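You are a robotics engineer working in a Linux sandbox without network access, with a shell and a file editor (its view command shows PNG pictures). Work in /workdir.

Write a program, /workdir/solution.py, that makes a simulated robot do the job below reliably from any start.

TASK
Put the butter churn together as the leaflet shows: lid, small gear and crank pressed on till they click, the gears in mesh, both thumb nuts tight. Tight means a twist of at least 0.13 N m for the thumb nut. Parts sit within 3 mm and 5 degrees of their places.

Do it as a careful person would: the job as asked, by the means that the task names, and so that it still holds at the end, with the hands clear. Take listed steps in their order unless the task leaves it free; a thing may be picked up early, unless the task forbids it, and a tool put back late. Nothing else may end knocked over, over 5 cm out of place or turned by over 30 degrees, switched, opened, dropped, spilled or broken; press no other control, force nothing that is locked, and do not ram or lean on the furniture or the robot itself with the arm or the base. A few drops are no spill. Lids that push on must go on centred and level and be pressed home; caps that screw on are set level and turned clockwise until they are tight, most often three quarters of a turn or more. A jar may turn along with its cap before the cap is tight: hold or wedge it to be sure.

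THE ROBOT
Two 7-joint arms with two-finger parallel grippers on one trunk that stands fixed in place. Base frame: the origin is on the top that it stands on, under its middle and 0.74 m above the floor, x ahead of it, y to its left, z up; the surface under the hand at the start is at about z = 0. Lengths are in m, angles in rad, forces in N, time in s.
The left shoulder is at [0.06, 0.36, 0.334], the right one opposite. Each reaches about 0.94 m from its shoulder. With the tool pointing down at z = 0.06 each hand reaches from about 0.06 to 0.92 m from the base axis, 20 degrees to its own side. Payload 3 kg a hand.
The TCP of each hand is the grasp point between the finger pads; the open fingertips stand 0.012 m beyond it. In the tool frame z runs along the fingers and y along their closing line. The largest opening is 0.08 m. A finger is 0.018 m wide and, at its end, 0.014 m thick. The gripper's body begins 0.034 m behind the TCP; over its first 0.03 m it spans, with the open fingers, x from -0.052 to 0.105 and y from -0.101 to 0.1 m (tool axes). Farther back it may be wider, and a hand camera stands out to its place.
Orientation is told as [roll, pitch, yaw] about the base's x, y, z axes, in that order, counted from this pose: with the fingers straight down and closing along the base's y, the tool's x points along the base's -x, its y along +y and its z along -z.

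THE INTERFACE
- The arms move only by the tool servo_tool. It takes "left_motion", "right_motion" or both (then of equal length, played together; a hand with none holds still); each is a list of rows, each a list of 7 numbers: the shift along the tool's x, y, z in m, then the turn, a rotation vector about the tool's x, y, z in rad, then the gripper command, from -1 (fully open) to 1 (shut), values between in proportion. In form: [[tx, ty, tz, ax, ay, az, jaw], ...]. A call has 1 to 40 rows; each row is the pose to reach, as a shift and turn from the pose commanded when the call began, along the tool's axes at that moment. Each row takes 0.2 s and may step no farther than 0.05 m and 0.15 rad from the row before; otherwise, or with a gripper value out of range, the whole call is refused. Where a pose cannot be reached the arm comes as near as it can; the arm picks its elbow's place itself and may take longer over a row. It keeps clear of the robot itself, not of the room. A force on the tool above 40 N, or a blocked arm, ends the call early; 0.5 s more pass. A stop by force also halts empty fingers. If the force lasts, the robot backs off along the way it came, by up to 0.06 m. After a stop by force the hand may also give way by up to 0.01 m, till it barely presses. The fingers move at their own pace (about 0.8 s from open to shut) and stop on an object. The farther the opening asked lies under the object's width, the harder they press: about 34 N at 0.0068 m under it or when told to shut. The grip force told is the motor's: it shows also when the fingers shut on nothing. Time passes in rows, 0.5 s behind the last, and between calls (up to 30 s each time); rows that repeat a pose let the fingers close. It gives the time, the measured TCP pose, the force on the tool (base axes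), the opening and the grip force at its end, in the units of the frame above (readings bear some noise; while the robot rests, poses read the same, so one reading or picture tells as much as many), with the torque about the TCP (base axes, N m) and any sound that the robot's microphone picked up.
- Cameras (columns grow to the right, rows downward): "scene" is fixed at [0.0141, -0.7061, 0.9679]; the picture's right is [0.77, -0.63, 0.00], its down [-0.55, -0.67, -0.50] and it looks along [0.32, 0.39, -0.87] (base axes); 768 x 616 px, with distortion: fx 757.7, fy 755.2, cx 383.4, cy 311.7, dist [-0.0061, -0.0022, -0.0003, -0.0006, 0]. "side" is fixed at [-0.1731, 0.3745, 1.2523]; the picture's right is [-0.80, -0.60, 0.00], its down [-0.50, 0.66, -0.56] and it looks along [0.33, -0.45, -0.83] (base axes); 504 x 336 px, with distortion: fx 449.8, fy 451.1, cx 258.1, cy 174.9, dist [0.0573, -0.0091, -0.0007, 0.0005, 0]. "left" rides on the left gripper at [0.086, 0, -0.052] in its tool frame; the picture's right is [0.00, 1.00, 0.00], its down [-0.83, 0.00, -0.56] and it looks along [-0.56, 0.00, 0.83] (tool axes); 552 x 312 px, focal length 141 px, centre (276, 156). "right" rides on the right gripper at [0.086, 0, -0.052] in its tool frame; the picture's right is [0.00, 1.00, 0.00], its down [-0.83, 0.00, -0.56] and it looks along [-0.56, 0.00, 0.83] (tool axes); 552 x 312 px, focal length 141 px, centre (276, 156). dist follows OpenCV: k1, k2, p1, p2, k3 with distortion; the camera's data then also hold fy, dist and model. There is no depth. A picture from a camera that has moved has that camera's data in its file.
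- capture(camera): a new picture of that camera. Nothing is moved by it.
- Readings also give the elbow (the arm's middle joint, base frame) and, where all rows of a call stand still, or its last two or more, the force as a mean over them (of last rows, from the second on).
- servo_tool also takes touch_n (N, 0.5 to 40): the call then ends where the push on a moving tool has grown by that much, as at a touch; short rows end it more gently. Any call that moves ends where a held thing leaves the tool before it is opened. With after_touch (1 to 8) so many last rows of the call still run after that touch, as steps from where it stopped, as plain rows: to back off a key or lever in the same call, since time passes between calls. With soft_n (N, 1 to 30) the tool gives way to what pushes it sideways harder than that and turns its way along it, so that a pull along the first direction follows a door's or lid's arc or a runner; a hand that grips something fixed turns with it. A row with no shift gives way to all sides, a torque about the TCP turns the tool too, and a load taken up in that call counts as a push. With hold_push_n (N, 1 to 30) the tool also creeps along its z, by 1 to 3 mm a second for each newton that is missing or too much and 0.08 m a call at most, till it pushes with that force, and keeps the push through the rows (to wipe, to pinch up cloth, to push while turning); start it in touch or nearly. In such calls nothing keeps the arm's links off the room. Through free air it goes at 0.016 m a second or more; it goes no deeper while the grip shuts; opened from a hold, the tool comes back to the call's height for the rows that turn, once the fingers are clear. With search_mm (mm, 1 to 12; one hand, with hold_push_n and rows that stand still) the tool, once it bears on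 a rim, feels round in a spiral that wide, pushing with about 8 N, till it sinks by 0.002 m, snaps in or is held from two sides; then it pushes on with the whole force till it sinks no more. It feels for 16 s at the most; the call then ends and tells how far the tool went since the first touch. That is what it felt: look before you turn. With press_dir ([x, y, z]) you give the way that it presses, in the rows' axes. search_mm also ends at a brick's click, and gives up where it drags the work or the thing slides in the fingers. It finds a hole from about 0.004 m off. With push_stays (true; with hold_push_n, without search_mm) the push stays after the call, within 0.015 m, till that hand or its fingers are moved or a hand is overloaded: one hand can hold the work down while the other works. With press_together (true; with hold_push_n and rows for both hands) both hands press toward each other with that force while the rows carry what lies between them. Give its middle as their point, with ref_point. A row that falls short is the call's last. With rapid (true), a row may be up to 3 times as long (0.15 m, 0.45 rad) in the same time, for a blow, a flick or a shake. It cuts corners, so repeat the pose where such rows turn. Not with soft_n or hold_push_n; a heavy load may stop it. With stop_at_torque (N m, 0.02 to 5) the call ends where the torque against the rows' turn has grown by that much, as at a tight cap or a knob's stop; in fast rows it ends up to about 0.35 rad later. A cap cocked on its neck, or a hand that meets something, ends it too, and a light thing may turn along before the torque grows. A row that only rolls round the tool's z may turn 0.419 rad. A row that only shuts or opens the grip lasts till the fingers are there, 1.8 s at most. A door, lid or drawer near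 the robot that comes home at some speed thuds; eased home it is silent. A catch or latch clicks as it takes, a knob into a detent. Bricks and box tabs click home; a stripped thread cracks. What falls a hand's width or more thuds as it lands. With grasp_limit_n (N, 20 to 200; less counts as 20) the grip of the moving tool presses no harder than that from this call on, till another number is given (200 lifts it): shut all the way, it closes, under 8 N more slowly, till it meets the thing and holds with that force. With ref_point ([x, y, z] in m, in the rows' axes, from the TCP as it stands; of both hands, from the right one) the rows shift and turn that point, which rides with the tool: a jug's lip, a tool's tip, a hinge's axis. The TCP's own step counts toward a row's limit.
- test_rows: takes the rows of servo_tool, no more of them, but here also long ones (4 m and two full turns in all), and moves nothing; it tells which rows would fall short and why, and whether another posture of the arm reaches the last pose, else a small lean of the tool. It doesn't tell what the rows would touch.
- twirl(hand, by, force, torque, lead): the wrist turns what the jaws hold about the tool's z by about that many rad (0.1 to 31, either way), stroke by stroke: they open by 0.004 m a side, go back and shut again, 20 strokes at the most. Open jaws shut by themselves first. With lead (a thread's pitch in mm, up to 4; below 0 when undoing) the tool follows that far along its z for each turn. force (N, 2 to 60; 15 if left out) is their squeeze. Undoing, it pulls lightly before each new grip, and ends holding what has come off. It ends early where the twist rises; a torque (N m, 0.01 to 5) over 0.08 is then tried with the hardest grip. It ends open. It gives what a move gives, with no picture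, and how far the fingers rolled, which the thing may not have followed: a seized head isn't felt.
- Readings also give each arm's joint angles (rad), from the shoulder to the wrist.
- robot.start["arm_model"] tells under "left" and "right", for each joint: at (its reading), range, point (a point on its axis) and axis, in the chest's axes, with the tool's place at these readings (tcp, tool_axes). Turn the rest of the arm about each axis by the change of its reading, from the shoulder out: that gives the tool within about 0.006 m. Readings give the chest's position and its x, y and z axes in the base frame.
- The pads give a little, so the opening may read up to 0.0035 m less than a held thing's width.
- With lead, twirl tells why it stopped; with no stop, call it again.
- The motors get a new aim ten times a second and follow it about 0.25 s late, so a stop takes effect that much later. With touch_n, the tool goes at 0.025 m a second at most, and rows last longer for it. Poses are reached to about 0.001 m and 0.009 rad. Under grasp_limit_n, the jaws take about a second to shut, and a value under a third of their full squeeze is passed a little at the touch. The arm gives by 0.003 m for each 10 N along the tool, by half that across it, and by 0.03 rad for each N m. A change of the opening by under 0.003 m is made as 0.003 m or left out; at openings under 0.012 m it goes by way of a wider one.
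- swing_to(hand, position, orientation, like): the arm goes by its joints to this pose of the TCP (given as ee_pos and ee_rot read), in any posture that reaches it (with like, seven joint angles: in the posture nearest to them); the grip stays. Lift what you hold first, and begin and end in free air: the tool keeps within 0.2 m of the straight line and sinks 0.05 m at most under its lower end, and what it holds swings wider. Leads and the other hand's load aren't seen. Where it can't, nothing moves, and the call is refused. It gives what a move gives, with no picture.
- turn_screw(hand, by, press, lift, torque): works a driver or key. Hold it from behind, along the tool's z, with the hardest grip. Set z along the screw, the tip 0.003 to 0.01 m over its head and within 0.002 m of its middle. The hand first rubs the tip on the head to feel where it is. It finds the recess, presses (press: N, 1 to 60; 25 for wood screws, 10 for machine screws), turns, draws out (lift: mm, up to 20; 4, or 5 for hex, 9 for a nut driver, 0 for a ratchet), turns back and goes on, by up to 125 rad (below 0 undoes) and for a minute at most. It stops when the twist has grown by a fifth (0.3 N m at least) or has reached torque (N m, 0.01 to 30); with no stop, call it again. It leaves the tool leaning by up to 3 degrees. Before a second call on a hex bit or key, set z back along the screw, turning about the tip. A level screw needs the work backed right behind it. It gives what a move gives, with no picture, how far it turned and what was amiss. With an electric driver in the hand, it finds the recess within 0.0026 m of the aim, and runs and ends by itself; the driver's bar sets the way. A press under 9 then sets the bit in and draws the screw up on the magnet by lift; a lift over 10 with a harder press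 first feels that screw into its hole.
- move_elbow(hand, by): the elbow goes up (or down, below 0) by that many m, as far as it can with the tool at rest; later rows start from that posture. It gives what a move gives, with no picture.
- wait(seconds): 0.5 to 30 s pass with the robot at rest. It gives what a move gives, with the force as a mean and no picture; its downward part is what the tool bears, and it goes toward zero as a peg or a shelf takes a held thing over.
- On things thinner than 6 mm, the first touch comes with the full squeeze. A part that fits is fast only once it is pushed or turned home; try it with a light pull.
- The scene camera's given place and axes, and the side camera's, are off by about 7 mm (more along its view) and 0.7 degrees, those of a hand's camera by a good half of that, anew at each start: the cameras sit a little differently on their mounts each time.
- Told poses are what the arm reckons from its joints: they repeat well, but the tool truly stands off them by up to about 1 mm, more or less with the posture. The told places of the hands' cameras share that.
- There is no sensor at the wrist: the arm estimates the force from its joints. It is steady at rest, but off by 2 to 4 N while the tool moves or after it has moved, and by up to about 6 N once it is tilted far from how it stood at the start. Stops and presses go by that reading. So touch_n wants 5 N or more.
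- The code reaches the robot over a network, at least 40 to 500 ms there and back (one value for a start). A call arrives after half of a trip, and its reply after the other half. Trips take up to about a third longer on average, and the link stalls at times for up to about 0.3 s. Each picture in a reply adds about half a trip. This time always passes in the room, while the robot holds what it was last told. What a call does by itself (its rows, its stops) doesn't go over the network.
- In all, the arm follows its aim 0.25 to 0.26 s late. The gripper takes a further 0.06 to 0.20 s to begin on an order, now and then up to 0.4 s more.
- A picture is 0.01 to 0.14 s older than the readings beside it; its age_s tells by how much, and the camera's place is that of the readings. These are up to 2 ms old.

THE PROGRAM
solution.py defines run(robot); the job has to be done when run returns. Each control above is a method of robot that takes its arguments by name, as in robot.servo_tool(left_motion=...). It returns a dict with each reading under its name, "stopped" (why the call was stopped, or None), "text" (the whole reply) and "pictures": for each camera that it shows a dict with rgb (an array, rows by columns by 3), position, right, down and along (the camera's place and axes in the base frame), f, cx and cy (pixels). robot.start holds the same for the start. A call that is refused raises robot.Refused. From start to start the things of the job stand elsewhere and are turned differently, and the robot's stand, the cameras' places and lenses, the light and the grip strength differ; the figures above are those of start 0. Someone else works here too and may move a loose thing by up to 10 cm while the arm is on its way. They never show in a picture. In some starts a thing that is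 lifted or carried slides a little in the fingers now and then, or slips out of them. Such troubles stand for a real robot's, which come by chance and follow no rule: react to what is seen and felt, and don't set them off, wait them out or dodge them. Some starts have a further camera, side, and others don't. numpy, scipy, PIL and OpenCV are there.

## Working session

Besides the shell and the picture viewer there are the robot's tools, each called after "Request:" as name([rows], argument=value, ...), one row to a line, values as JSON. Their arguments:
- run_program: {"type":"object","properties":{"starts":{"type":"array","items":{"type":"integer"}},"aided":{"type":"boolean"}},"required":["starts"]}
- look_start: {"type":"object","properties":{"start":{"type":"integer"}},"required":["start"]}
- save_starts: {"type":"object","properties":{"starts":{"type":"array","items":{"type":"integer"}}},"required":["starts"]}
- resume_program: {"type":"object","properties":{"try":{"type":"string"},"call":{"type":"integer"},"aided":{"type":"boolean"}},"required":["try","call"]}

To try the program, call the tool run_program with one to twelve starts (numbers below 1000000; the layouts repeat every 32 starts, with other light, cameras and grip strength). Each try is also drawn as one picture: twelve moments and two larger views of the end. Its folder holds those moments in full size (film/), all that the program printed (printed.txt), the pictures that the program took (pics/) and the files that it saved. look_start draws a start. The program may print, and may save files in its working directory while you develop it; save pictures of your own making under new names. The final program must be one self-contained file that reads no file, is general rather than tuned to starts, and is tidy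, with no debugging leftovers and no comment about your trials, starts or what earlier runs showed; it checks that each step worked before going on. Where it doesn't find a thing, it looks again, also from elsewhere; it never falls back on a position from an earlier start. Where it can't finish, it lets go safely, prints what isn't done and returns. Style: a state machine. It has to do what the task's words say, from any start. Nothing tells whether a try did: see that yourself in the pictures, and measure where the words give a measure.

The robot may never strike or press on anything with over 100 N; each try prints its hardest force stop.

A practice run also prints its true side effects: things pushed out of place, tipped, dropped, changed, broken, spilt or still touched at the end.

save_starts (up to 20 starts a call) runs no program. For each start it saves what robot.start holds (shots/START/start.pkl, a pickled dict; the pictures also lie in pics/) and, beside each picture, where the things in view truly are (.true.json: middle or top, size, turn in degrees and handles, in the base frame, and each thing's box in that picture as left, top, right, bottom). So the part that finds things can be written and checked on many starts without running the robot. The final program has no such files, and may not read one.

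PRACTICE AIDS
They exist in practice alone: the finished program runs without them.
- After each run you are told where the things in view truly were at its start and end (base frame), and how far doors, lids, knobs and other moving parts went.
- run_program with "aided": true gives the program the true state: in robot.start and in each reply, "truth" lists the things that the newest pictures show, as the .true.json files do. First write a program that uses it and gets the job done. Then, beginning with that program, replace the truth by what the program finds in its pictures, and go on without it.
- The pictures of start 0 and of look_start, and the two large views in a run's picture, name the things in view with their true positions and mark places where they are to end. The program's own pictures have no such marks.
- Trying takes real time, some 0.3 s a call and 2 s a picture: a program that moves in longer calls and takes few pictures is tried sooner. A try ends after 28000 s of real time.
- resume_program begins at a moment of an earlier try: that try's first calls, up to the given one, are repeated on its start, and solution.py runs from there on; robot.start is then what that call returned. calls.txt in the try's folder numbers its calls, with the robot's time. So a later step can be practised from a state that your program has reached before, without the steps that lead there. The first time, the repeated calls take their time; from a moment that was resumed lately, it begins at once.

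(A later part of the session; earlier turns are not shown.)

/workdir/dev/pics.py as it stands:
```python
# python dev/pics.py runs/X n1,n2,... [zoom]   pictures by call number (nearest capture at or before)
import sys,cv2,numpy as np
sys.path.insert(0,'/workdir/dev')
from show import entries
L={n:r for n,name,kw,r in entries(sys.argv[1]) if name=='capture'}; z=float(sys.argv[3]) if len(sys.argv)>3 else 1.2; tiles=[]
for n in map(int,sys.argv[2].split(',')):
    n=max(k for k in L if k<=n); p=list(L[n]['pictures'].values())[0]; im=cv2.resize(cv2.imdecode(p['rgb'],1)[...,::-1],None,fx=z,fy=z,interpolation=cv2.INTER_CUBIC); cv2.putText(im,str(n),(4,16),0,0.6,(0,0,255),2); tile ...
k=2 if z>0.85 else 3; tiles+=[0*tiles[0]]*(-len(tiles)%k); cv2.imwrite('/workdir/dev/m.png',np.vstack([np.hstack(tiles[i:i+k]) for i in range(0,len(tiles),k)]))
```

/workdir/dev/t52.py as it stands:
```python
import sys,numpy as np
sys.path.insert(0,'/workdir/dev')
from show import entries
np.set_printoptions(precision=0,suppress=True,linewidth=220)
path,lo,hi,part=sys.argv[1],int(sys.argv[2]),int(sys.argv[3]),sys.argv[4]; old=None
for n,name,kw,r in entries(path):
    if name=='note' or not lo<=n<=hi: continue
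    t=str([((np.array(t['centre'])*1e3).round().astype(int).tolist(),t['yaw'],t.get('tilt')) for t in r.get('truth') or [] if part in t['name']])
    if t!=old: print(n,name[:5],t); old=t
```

```bash
cd /workdir && export OMP_NUM_THREADS=1 && timeout 100 python dev/t52.py runs/037_start236 60 950 "small gear" | awk 'NR<4 || /, [0-9]\]|, 1[0-9]\]/' | cut -c1-80 | uniq -f2 | head -20; timeout 100 python dev/show.py runs/037_start236 "locate,take,gone" 64 950 | cut -c1-420 | grep -v "^ <RECOVER\|^ <SURVEY" | head -30
```

```text
60 servo [([279, 26, 8], 156.0, 0)]
81 servo [([280, 25, 8], 154.0, 1)]
82 servo [([280, 26, 242], 154.0, 0)]
88 servo [([490, 399, 8], -146.0, 0)]
99 servo [([491, 400, 8], -146.0, 0)]
100 servo [([513, 428, 11], 123.0, 126)]
101 wait [([514, 428, 11], 122.0, 125)]
172 servo [([513, 428, 11], 124.0, 126)]
179 servo [([490, 400, 14], 47.0, 91)]
180 servo [([490, 400, 13], 48.0, 92)]
195 swing [([557, 304, 13], 45.0, 95)]
196 wait [([572, 303, 11], 117.0, 126)]
 <SEAT c64 t156> <PRESS c65 t161> <MAKE_ROOM c66 t164> <CHECK c67 t170>
 <PLAN2 c71 t174> <PICK c71 t174> locate small gear [(0.84, 1.25), (0.78, 1.37)] [279.4  25.7   0. ] 0; locate small gear [(1.12, 1.04), (0.66, 0.71)] [280.2  26.3   0. ] 0; take 14.4 [-12.3   0.1  21. ]; <STAGE c82 t203>
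 <PLAN2 c90 t224> <PICK c90 t224> locate small gear [(1.1, 1.45), (0.79, 1.34)] [490.6 399.5   0. ] 0; locate small gear [(1.76, 1.43), (0.97, 0.83)] [489.8 399.7   0. ] 0; take 15.0 [ 0.6 -0.1 21.1];
 <PLAN2 c163 t368> <PICK c163 t368> locate small gear [(0.81, 1.14), (0.6, 1.03)] [520.6 429.5  15.4] 124; locate small gear [(1.39, 1.32), (0.76, 1.12)] [520.1 428.9  15.4] 124; take 25.6 [-3.4 -0.   2.8]; <STAGE c173 t422>
 <PLAN2 c181 t444> <PICK c181 t444> locate small gear [(1.33, 1.19), (1.2, 1.19)] [495.5 394.1  13. ] 90; locate small gear [(1.4, 0.78), (1.37, 0.77)] [495.  394.9  13. ] 90; take 25.5 [-1.2 -0.  10.3]; <STAGE c192 t471>
 <PLAN2 c261 t602>
 <PLAN2 c321 t747>
 <PLAN2 c381 t886> <PICK c381 t886> locate small gear [(0.7, 1.17)] [571.1 309.   15.4] 124;
 <PLAN2 c445 t1036> <PICK c445 t1036> locate small gear [(0.51, 0.91)] [569.7 308.8  15.4] 124; locate small gear [(0.61, 0.0)] [569.7 308.8  15.4] 124;
 <PLAN2 c513 t1193> <PICK c513 t1193> locate small gear [(0.68, 0.99), (1.1, 1.89)] [570.2 297.2  13. ] 90;
 <PLAN2 c517 t1225> <PICK c517 t1225> locate small gear [(1.36, 1.95), (1.13, 1.97)] [569.7 296.6  13. ] 90; locate small gear [(0.79, 1.24), (0.78, 1.27)] [567.2 300.2  13. ] 90;
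 <PLAN2 c523 t1250> <PICK c523 t1250> locate small gear [(0.91, 0.64), (0.75, 0.85)] [570.8 298.5  13. ] 90; locate small gear [(1.42, 0.59), (1.23, 0.64)] [573.1 291.7  13. ] 90;
 <PLAN2 c593 t1398> <PICK c593 t1398> locate small gear [(1.22, 1.74), (1.11, 1.94)] [568.6 295.9  13. ] 90; locate small gear [(1.17, 1.31), (0.88, 1.27)] [573.1 301.7  13. ] 90;
 <PLAN2 c600 t1448> <PICK c600 t1448> locate small gear [(1.26, 1.67), (1.17, 2.03)] [575.1 296.8  13. ] 90; locate small gear [(0.95, 1.27), (0.7, 1.25)] [571.7 302.3  13. ] 90;
 <PLAN2 c606 t1470> <PICK c606 t1470> locate small gear [(1.18, 1.63), (1.02, 1.78)] [570.6 295.8  13. ] 90; locate small gear [(0.43, 1.16), (1.15, 0.94)] [571.8 308.3  15.4] 124;
 <PLAN2 c613 t1494> <PICK c613 t1494> locate small gear [(0.94, 1.03), (1.02, 1.78)] [575.9 297.7  13. ] 90;
 <PLAN2 c617 t1498> <PICK c617 t1498> locate small gear [(1.56, 1.88), (1.04, 1.85)] [576.9 296.9  13. ] 90; locate small gear [(1.16, 1.2), (0.71, 0.52)] [572.9 302.3  13. ] 90;
 <PLAN2 c623 t1523> <PICK c623 t1523> locate small gear [(1.42, 1.63), (1.1, 1.96)] [578.1 295.7  13. ] 90;
 <PLAN2 c626 t1532> <PICK c626 t1532> locate small gear [(1.42, 1.63), (1.07, 1.85)] [578.1 297.5  13. ] 90; locate small gear [(1.11, 1.34), (1.16, 0.89)] [572.3 307.9  15.4] 124;
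 <PLAN2 c632 t1556> <PICK c632 t1556> locate small gear [(1.16, 1.02), (1.1, 1.9)] [572.4 305.   15.4] 124;
 <PLAN2 c697 t1685> <PICK c697 t1685> locate small gear [(0.96, 0.86)] [569.5 308.7  15.4] 124; locate small gear [(1.09, 0.33)] [566.2 309.3  15.4] 124;
 <PLAN2 c765 t1846>
 <PLAN2 c824 t1991>
 <PLAN2 c887 t2147>
 <PLAN2 c948 t2297>
```

View /workdir/runs/037_start236/film.png

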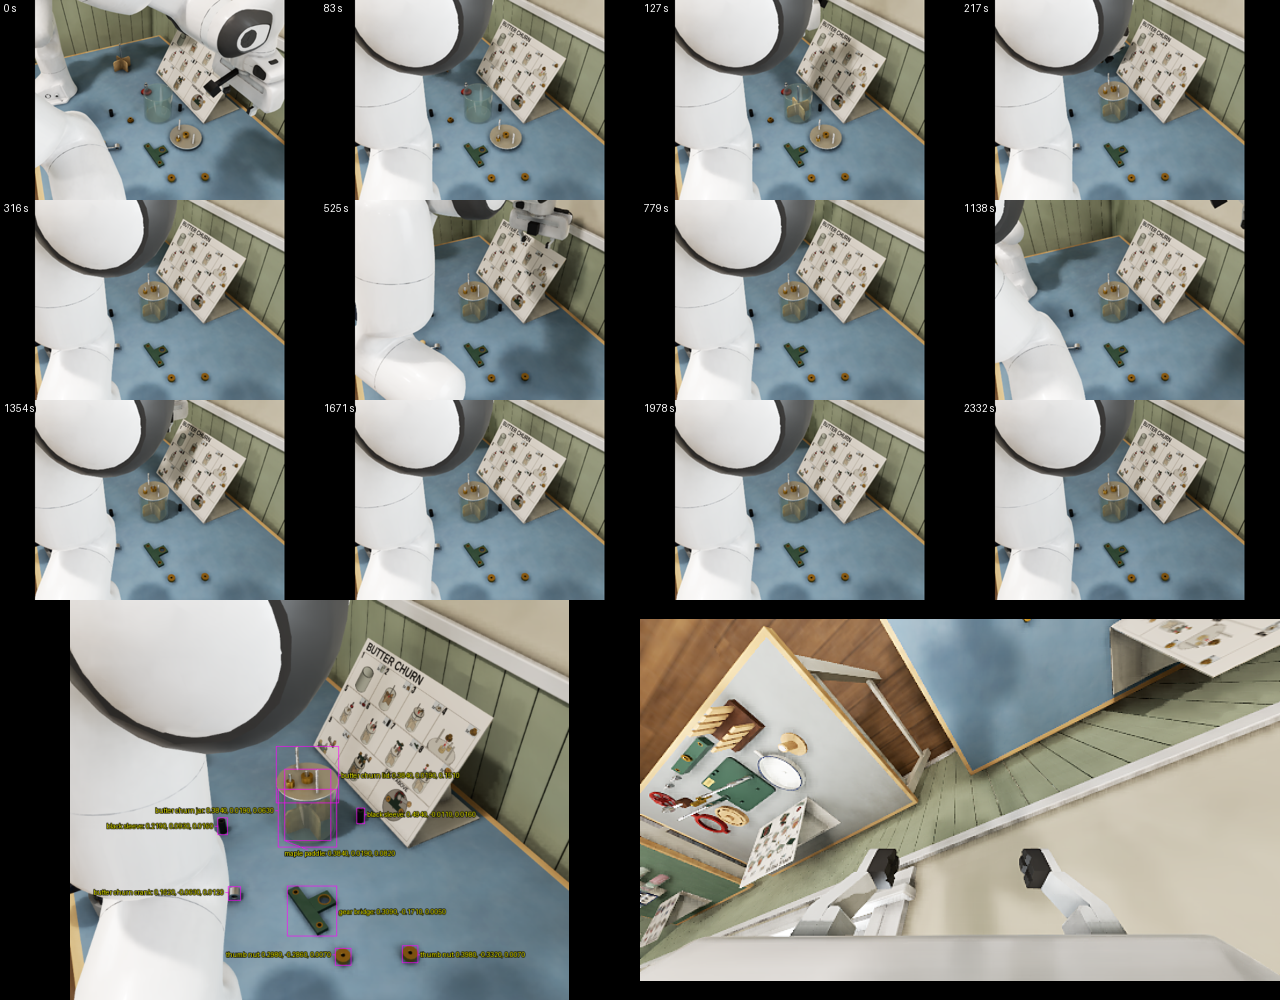

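```bash
cd /workdir && export OMP_NUM_THREADS=1 && timeout 100 python dev/pics.py runs/037_start236 388,451,522,528,612,702 1.1 && timeout 100 python dev/show.py runs/037_start236 "calls" 381 392 | cut -c1-200; timeout 100 python dev/show.py runs/037_start236 "calls" 630 640 | cut -c1-200; timeout 100 python dev/show.py runs/037_start236 "calls" 172 196 | cut -c1-150
```

```text
 <PLAN2 c381 t886> <PICK c381 t886>
  382 servo l 1 {} p=[498.5 -78.2 319.4] r=[  0.    0.1 -44.8] F=[ 0.3 -2.8 -1.4] Mz=0.06 g=32.0 
  383 swing l 0 {} p=[570.9 307.9 252.1] r=[ 0.2 30.1 90.4] F=[-0.7 -1.6  0.7] Mz=0.06 g=32.0 
  384 servo l 1 {} p=[571.6 307.2 251.8] r=[ 0.1 30.  89.7] F=[-0.8 -1.4  0.9] Mz=0.19 g=32.0 
  386 servo l 9 {'touch_n': 12} p=[572.7 307.6 139.2] r=[-0.6 30.  89.7] F=[-2.6 -1.9  3.3] Mz=0.17 g=31.9 stopped in row 7 (left hand): the force on the too
 <RECOVER c386 t928>
  387 wait r 0 {'seconds': 1.0} p=[ 528.2 -629.5  619.9] r=[  0.1   0.  -29.9] F=[ 3.1 -2.1  0.2] Mz=-0.08 g=80.0 
  388 servo l 1 {} p=[572.5 307.5 138.8] r=[-0.4 29.9 89.7] F=[-2.3 -1.5  1.9] Mz=0.18 g=31.9 
  389 servo l 3 {} p=[571.5 307.5 251.7] r=[-0.3 29.8 89.8] F=[ 1.1 -2.2  0.1] Mz=0.09 g=32.0 
 <SURVEY c389 t932>
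  390 swing l 0 {} p=[528.4 629.6 619.8] r=[ -0.1   0.1 119.9] F=[ 1.  -1.1 -0.2] Mz=0.04 g=32.0 
  391 swing r 0 {} p=[ 511.8 -482.5  493.8] r=[ 0.7 -0.4 14.9] F=[ 3.  -1.7  0.6] Mz=-0.09 g=80.0 
  392 swing r 0 {} p=[ 399.9 -359.9  319.6] r=[-0.2  0.1 60.1] F=[ 2.2 -2.   0.2] Mz=-0.02 g=80.0 

  630 servo l 9 {'touch_n': 12} p=[576.5 313.6  76.1] r=[ 0.1 44.7 90. ] F=[-1.3 -3.9  1.5] Mz=0.12 g=32.0 
  632 servo l 4 {} p=[575.1 314.  256.3] r=[ 0.1 44.6 90.1] F=[-1.  -2.5  1.8] Mz=0.19 g=32.0 
 <PLAN2 c632 t1556> <PICK c632 t1556>
  633 servo l 1 {} p=[575.2 314.  255.8] r=[-0.5 44.9 89.5] F=[-1.  -2.6  2.3] Mz=0.10 g=38.0 
  634 servo l 1 {} p=[572.7 307.7 252.7] r=[-0.1 44.7 92.3] F=[-2.6 -2.9  2. ] Mz=0.21 g=38.0 
  636 servo l 9 {'touch_n': 12} p=[572.4 306.  142. ] r=[-0.5 45.1 90.4] F=[-0.8 -1.1  3.7] Mz=0.16 g=38.0 stopped in row 7 (left hand): the force on the too
 <RECOVER c636 t1567>
  637 wait r 0 {'seconds': 1.0} p=[ 527.4 -629.8  620.1] r=[ -0.1   0.  -30. ] F=[ 2.3 -1.   1.3] Mz=-0.08 g=80.0 
  638 servo l 1 {} p=[572.2 305.9 141.9] r=[ 0.3 44.9 90.9] F=[-1.2 -1.8  2. ] Mz=0.13 g=38.0 
  639 servo l 3 {} p=[572.3 306.3 252. ] r=[ 0.3 44.8 91. ] F=[-1.8 -2.8  0.6] Mz=0.21 g=38.0 
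 <SURVEY c639 t1571>
  640 swing l 0 {} p=[527.  630.2 620.5] r=[  0.1   0.2 120.2] F=[ 0.  -0.5 -0.2] Mz=0.08 g=38.0 

  172 servo l 1 {} p=[516.6 429.   18.2] r=[0.1 0.  6.2] F=[ 0.2 -3.   1.1] Mz=0.11 g=25.6 
  173 servo l 6 {} p=[516.4 429.1 249.1] r=[0.1 0.  6.2] F=[-0.7 -2.  -1.4] Mz=0.03 g=25.6  <STAGE c173 t422>
  175 swing l 0 {} p=[494.2 395.3 249.5] r=[ -0.2  34.2 -45.2] F=[ 1.4 -0.8  0.2] Mz=0.11 g=25.6 
  176 servo l 1 {} p=[495.5 395.7 250.6] r=[ -0.1  34.1 -45.1] F=[ 0.8 -1.1  0.8] Mz=0.03 g=25.6 
  178 servo l 11 {'touch_n': 12} p=[495.9 395.4  42.1] r=[  0.1  33.6 -44.9] F=[ 1.8 -1.   0.1] Mz=0.09 g=25.6 
  179 servo l 19 {'touch_n': 6} p=[495.2 395.4  17.4] r=[ -0.1  34.  -45. ] F=[ 1.  -2.6  1.4] Mz=0.08 g=25.6 stopped in row 15 (left hand): the force
  180 servo l 1 {} p=[495.2 395.4  17.3] r=[ -0.1  34.  -45. ] F=[ 1.2 -2.3  0.8] Mz=0.08 g=37.6 
  181 servo l 6 {} p=[494.2 394.9 250. ] r=[ -0.1  33.9 -45.1] F=[ 1.1 -1.4  1.2] Mz=0.09 g=37.6 
 <PLAN2 c181 t444> <PICK c181 t444>
  182 servo l 1 {} p=[494.3 394.9 249.7] r=[ -0.1  34.  -45. ] F=[ 1.1 -1.5  1.4] Mz=0.08 g=37.6 
  183 swing l 0 {} p=[489.8 349.6 236.8] r=[-13.1  -3.4 -50.3] F=[ 0.1 -1.6 -0.9] Mz=0.00 g=37.6 
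  184 swing l 0 {} p=[491.8 399.7 252. ] r=[  0.  -30.1 -44.3] F=[ 0.3 -2.4 -0.5] Mz=0.15 g=37.6 
  185 servo l 1 {} p=[491.8 399.2 252.1] r=[  0.  -30.1 -44.7] F=[-0.1 -2.1  0. ] Mz=0.11 g=37.6 
  187 servo l 9 {'touch_n': 12} p=[489.8 399.   75.9] r=[  0.  -30.1 -44.7] F=[-0.8 -1.5 -1. ] Mz=0.12 g=37.6 
  189 servo l 2 {} p=[490.8 399.6  45.9] r=[ -0.1 -29.6 -44.7] F=[ 0.  -1.5  0.2] Mz=0.22 g=37.6 
  190 servo l 7 {'touch_n': 9} p=[490.8 399.4  21.2] r=[  0.  -30.  -44.8] F=[-0.1 -0.4 -0.7] Mz=0.13 g=37.6 
  191 servo l 1 {} p=[490.8 399.4  21.3] r=[  0.1 -30.  -44.8] F=[ 0.1 -0.2 -0.4] Mz=0.12 g=25.5 
  192 servo l 6 {} p=[489.3 400.3 252.1] r=[  0.1 -30.1 -45.1] F=[-0.5 -1.4 -1.5] Mz=-0.01 g=25.5  <STAGE c192 t471>
  194 swing l 0 {} p=[479.6 346.8 230. ] r=[-11.8  -1.1 -58.7] F=[-0.6 -0.9 -0.5] Mz=0.14 g=25.5 
  195 swing l 0 {} p=[493.9 392.4 249.9] r=[ -0.2  39.9 -60.2] F=[ 0.7 -0.5  0.5] Mz=0.14 g=0.0 stopped (left hand): the held thing left the tool;
 <RECOVER c195 t476>
  196 wait r 0 {'seconds': 1.0} p=[ 527.7 -630.1  619.9] r=[  0.2   0.3 -29.9] F=[ 3.9 -1.5  0.9] Mz=-0.07 g=80.0 
```

View /workdir/dev/m.png

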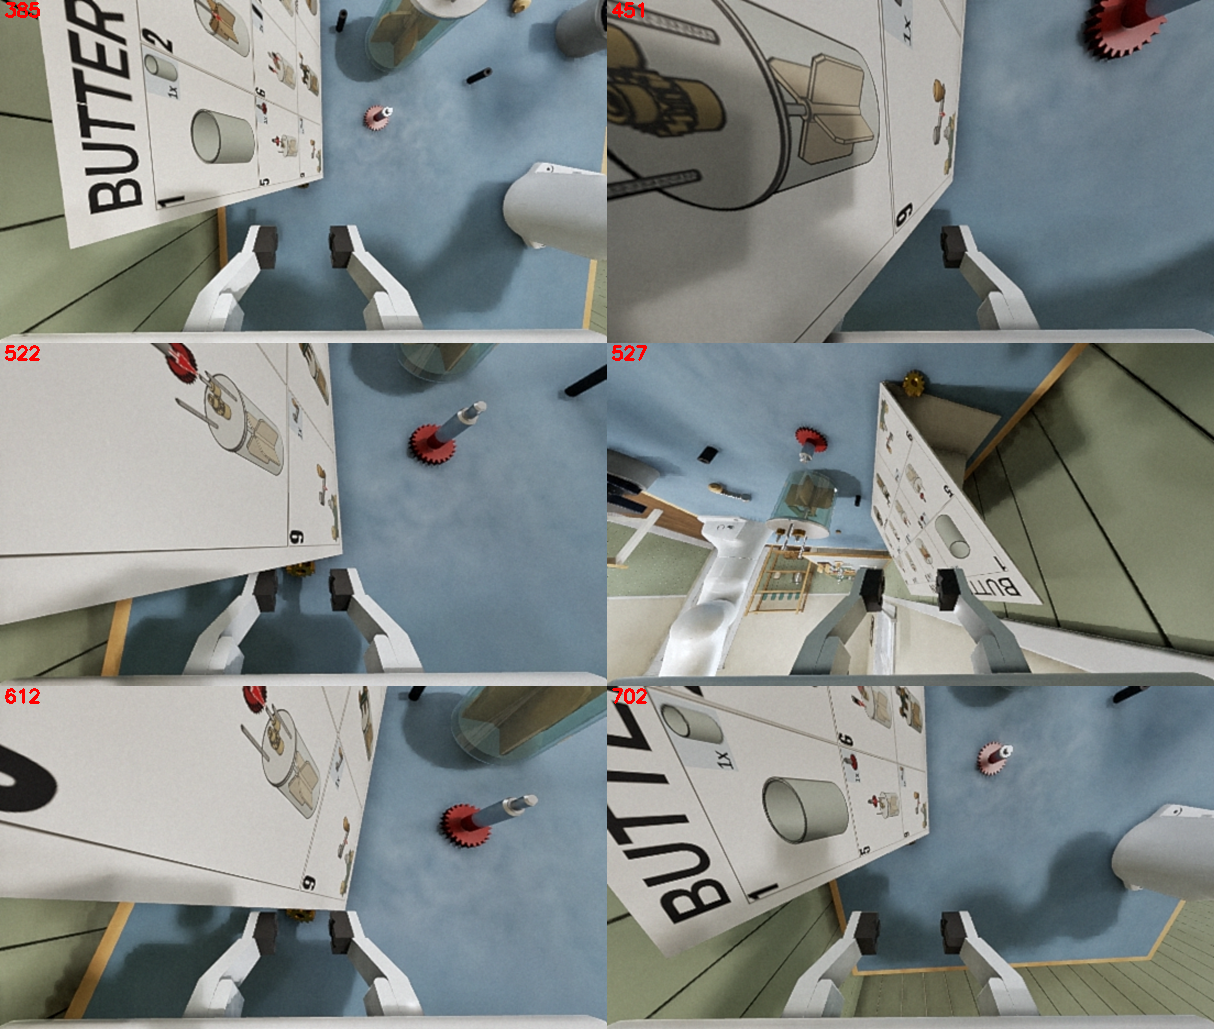

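```bash
cd /workdir && tail -32 runs/030_start194/solution.py | cut -c1-200; grep -n "rough" src/*.py; sed -n '155,170p' src/b_shapes.py; sed -n '95,150p' src/h_find.py
```

```text
        s.r = robot; s.start = robot.start; s.Refused = robot.Refused; s.n = 0; s.t = 0; s.truth = robot.start.get("truth")
        s.f = open("log.pkl", "wb"); s.put("start", {}, robot.start)
    def put(s, name, kw, r):
        r = dict(r); s.t = r.get("t", s.t); s.truth = r.get("truth") or s.truth
        r["pictures"] = {k: {**p, "rgb": cv2.imencode(".png", p["rgb"])[1]} for k, p in r.get("pictures", {}).items()}
        _pk.dump((s.n, name, kw, r), s.f); s.f.flush()
    def note(s, *what):
        _pk.dump((s.n, "note", {}, what), s.f); s.f.flush()
    def __getattr__(s, name):
        def call(**kw):
            r = getattr(s.r, name)(**kw); s.n += 1; s.put(name, kw, r); return r
        return call
def DEBUG(*what):
    LOG.note(round(LOG.t), *[w for w in what if not isinstance(w, View)])
Job.MOST_TROUBLES = 8
_run = run
def run(robot):
    global LOG
    LOG = _Log(robot); t0 = _tm.time(); c0 = _tm.process_time()
    try: _run(LOG)
    except Exception: print("CRASH", [(f.name, f.lineno) for f in _tb.extract_tb(__import__("sys").exc_info()[2])][-3:], _tb.format_exc().splitlines()[-1][:200])
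    print(f"[calls {LOG.n} sim {LOG.t:.0f} real {_tm.time()-t0:.0f} cpu {_tm.process_time()-c0:.0f}]")
def _run(robot):
    job=Job(robot); job.start(); job.survey(); job.done=6; room=job.room
    thing=job.loose(BRIDGE)[0]; arm=room.arms[1]
    job.choice=job.planner.picks(arm,thing,[0.0])[0]; job.pick()
    robot.capture(camera=arm.name)
    arm.move(shift(z=0.2)@arm.pose)
    arm.move(shift(0.42,-0.25,0.48)@turn(z=heading(arm.pose@DOWN))@DOWN)
    cam=np.array(robot.start['pictures']['scene']['position']); d=unit((cam-arm.pose[:3,3])*(1,1,0)); axis=np.cross((0,0,-1),d)
    for k in range(3):
        p=shift(*arm.pose[:3,3]); arm.play(arm.rows_to(p@turn(*axis*0.62)@inverse(p)@arm.pose)); robot.capture(camera='scene'); print(arm.pose[:3,2].round(2),arm.pose[:3,3].round(3))
src/b_shapes.py:129:    def hit(self, pose, origin, rays, through=()):
src/b_shapes.py:130:        """How far rays of unit length go before they meet it; they go through solids of the given colours."""
src/b_shapes.py:136:            if solid.colour not in through:
src/b_shapes.py:141:        """Spheres that cover it roughly."""
src/b_shapes.py:159:    Not with every grip can the part be put on, or be taken when it has fallen over. A rough grip is a mere pinch
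src/b_shapes.py:167:    rough: bool = False
src/b_shapes.py:176:        if self.rough:
src/b_shapes.py:213:        """Points spread through its solids, by colour; the larger a solid looks, the more it has. A lid hides glass."""
src/e_room.py:3:# ---------------------------------------------------------------- the room, and ways through it
src/f_plan.py:143:            grips = [Grip((s.low + s.high) / 2 / MM, width, rough=True) for s in thing.kind.solids if s.colour]
src/i_job.py:28:    A part goes through PLAN, PICK, AIM, SEAT and CHECK, by way of DRAG if it is hard to get at, of STAGE if it must be
src/i_job.py:235:        if grip.rough:
src/i_job.py:366:        One reading of the twist is too rough to go by, so what the readings exceed a tight twist by is added up.
@dataclass
class Grip:
    """Where the middle of the pads goes, and the closing line; without one, any way round the part's axis.

    Not with every grip can the part be put on, or be taken when it has fallen over. A rough grip is a mere pinch
    from any side, of a part that is no wider than that.
    """
    point: tuple
    width: float
    across: tuple = None
    fits: bool = True
    fallen: bool = True
    rough: bool = False

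    @property
    def opening(self):
        yaws = ROUND[:len(ROUND) // symmetry] if symmetry else [0.0]
        if self.kind is LEAFLET:
            rest, yaws = turn(z=heading(self.table.pose) - np.pi / 2) @ rest, [0.0]
        steps = np.array([0, -1, 1])
        rounds = (2, yaws), (2, [0]), (2, [0]), (1, [0]), (0.5, yaws), (1, 5 * DEG * steps), (0.5, 2 * DEG * steps)
        found = []
        while len(found) < 5 and patches[allowed].max(initial=-1) > 0:
            seed = cells[allowed][patches[allowed].argmax()]
            allowed &= length(cells - seed) > size
            pose = shift(*(seed - apply(rest, anchor))[:2]) @ rest
            for scale, turns in rounds:
                moves = flat_moves(steps * scale * pitch, turns, apply(pose, anchor)[:2])
                scores = self.likeness(pose, moves)[0]
                pose = moves[scores.argmax()] @ pose
            found.append((scores.max(), Thing(self.kind, pose)))
        return found

    def best(self, near=None):
        """Poses of the likeliest such thing: one for each way that it may rest there."""
        found = [self.candidates(rest, near) for rest in self.kind.rests]
        top, likeliest = max((pair for pairs in found for pair in pairs), key=first, default=(0, None))
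        found = [[(score, thing.pose) for score, thing in pairs
                  if score > max(top - 0.25, 0.3) and length(thing.centre - likeliest.centre) < self.kind.size / 2]
                 for pairs in found]
        return [max(pairs, key=first)[1] for pairs in found if pairs]


class Eyes:
    """Takes the pictures and keeps the room's picture of things up to date."""

    SEEN = 0.62
    CLEARLY = 1.05
    ALIKE = 0.25
    LEAST_MERIT = 0.25
    UPRIGHT = 0.12
    AS_IT_STOOD = 0.12

    def __init__(self, robot, room):
        self.robot, self.room = robot, room
        arms = {arm.name: arm for arm in room.arms}
        self.first = [View(picture, room, arms.get(name)) for name, picture in robot.start["pictures"].items()]
        self.views = []

    def look(self, arm):
        return View(self.robot.capture(camera=arm.name)["pictures"][arm.name], self.room, arm)

    def tour(self, arm, enough):
        """Takes the arm's camera from one best next place to another, while there is enough left to see."""
        room = self.room
        cells = cells_of(room.table, 0.025).reshape(1, -1, 3)
        foot = arm.chain.foot[:3, 3]
        wanted = (length(cells[0] - foot) < 0.85) & (cells[0, :, 1] * np.sign(foot[1]) > -0.1)

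        def worth(view, points, free):
            nearness = np.clip(0.2 / length(points - view.pose[:3, 3]) ** 2 - 0.3, 0, 1)
            return view.sample(free, view.project(points)) * nearness
```

```bash
cd /workdir; wc -l src/*; ls dev | head -100; ls runs | tail -20
```

```text
   101 src/a_head.py
   367 src/b_shapes.py
   123 src/c_kin.py
   121 src/d_arm.py
   220 src/e_room.py
   279 src/f_plan.py
   201 src/g_see.py
   371 src/h_find.py
   483 src/i_job.py
  2266 total
a.png
aid.py
b.png
ba.py
cal.py
cam.py
col.py
contacts.pkl
crops.py
ds.py
ed.py
ex1.py
ex10.py
ex11.py
ex12.py
ex13.py
ex14.py
ex15.py
ex2.py
ex3.py
ex4.py
ex5.py
ex6.py
ex7.py
ex8.py
ex9.py
feat.py
feat2.py
final.sh
fing.pkl
fing.py
fing2.py
fing3.py
fing4.py
fing5.py
fitmast.py
fitmast2.py
fitmast3.py
fitmast4.py
flip.py
free.pkl
held.py
kin.py
lay.py
lay2.py
lib0.py
load.py
logger.py
m.png
m0.png
m1.png
m2.png
m3.png
mast.py
meas.py
meas2.py
meas3.py
merit.py
merit2.py
merit3.py
merit4.py
mk.sh
mkds.py
mont.py
ov.py
phantom.py
pics.py
plantest.py
prof.py
prof2.py
pt.sh
rests.py
runlog.py
show.py
sim.py
src_028
src_033
src_035
stats.py
sv1.py
svtest.py
t1.py
t10.py
t11.py
t12.py
t13.py
t14.py
t15.py
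t16.py
t17.py
t18.py
t19.py
t2.py
t20.py
t21.py
t22.py
t23.py
t24.py
t25.py
t26.py
034_start172
034_start193
034_start214
034_start224
035_start227
035_start229
035_start232
035_start243
035_start246
035_start249
036_start13
036_start2
036_start20
036_start3
037_start230
037_start236
037_start237
037_start250
037_start252
037_start253
```

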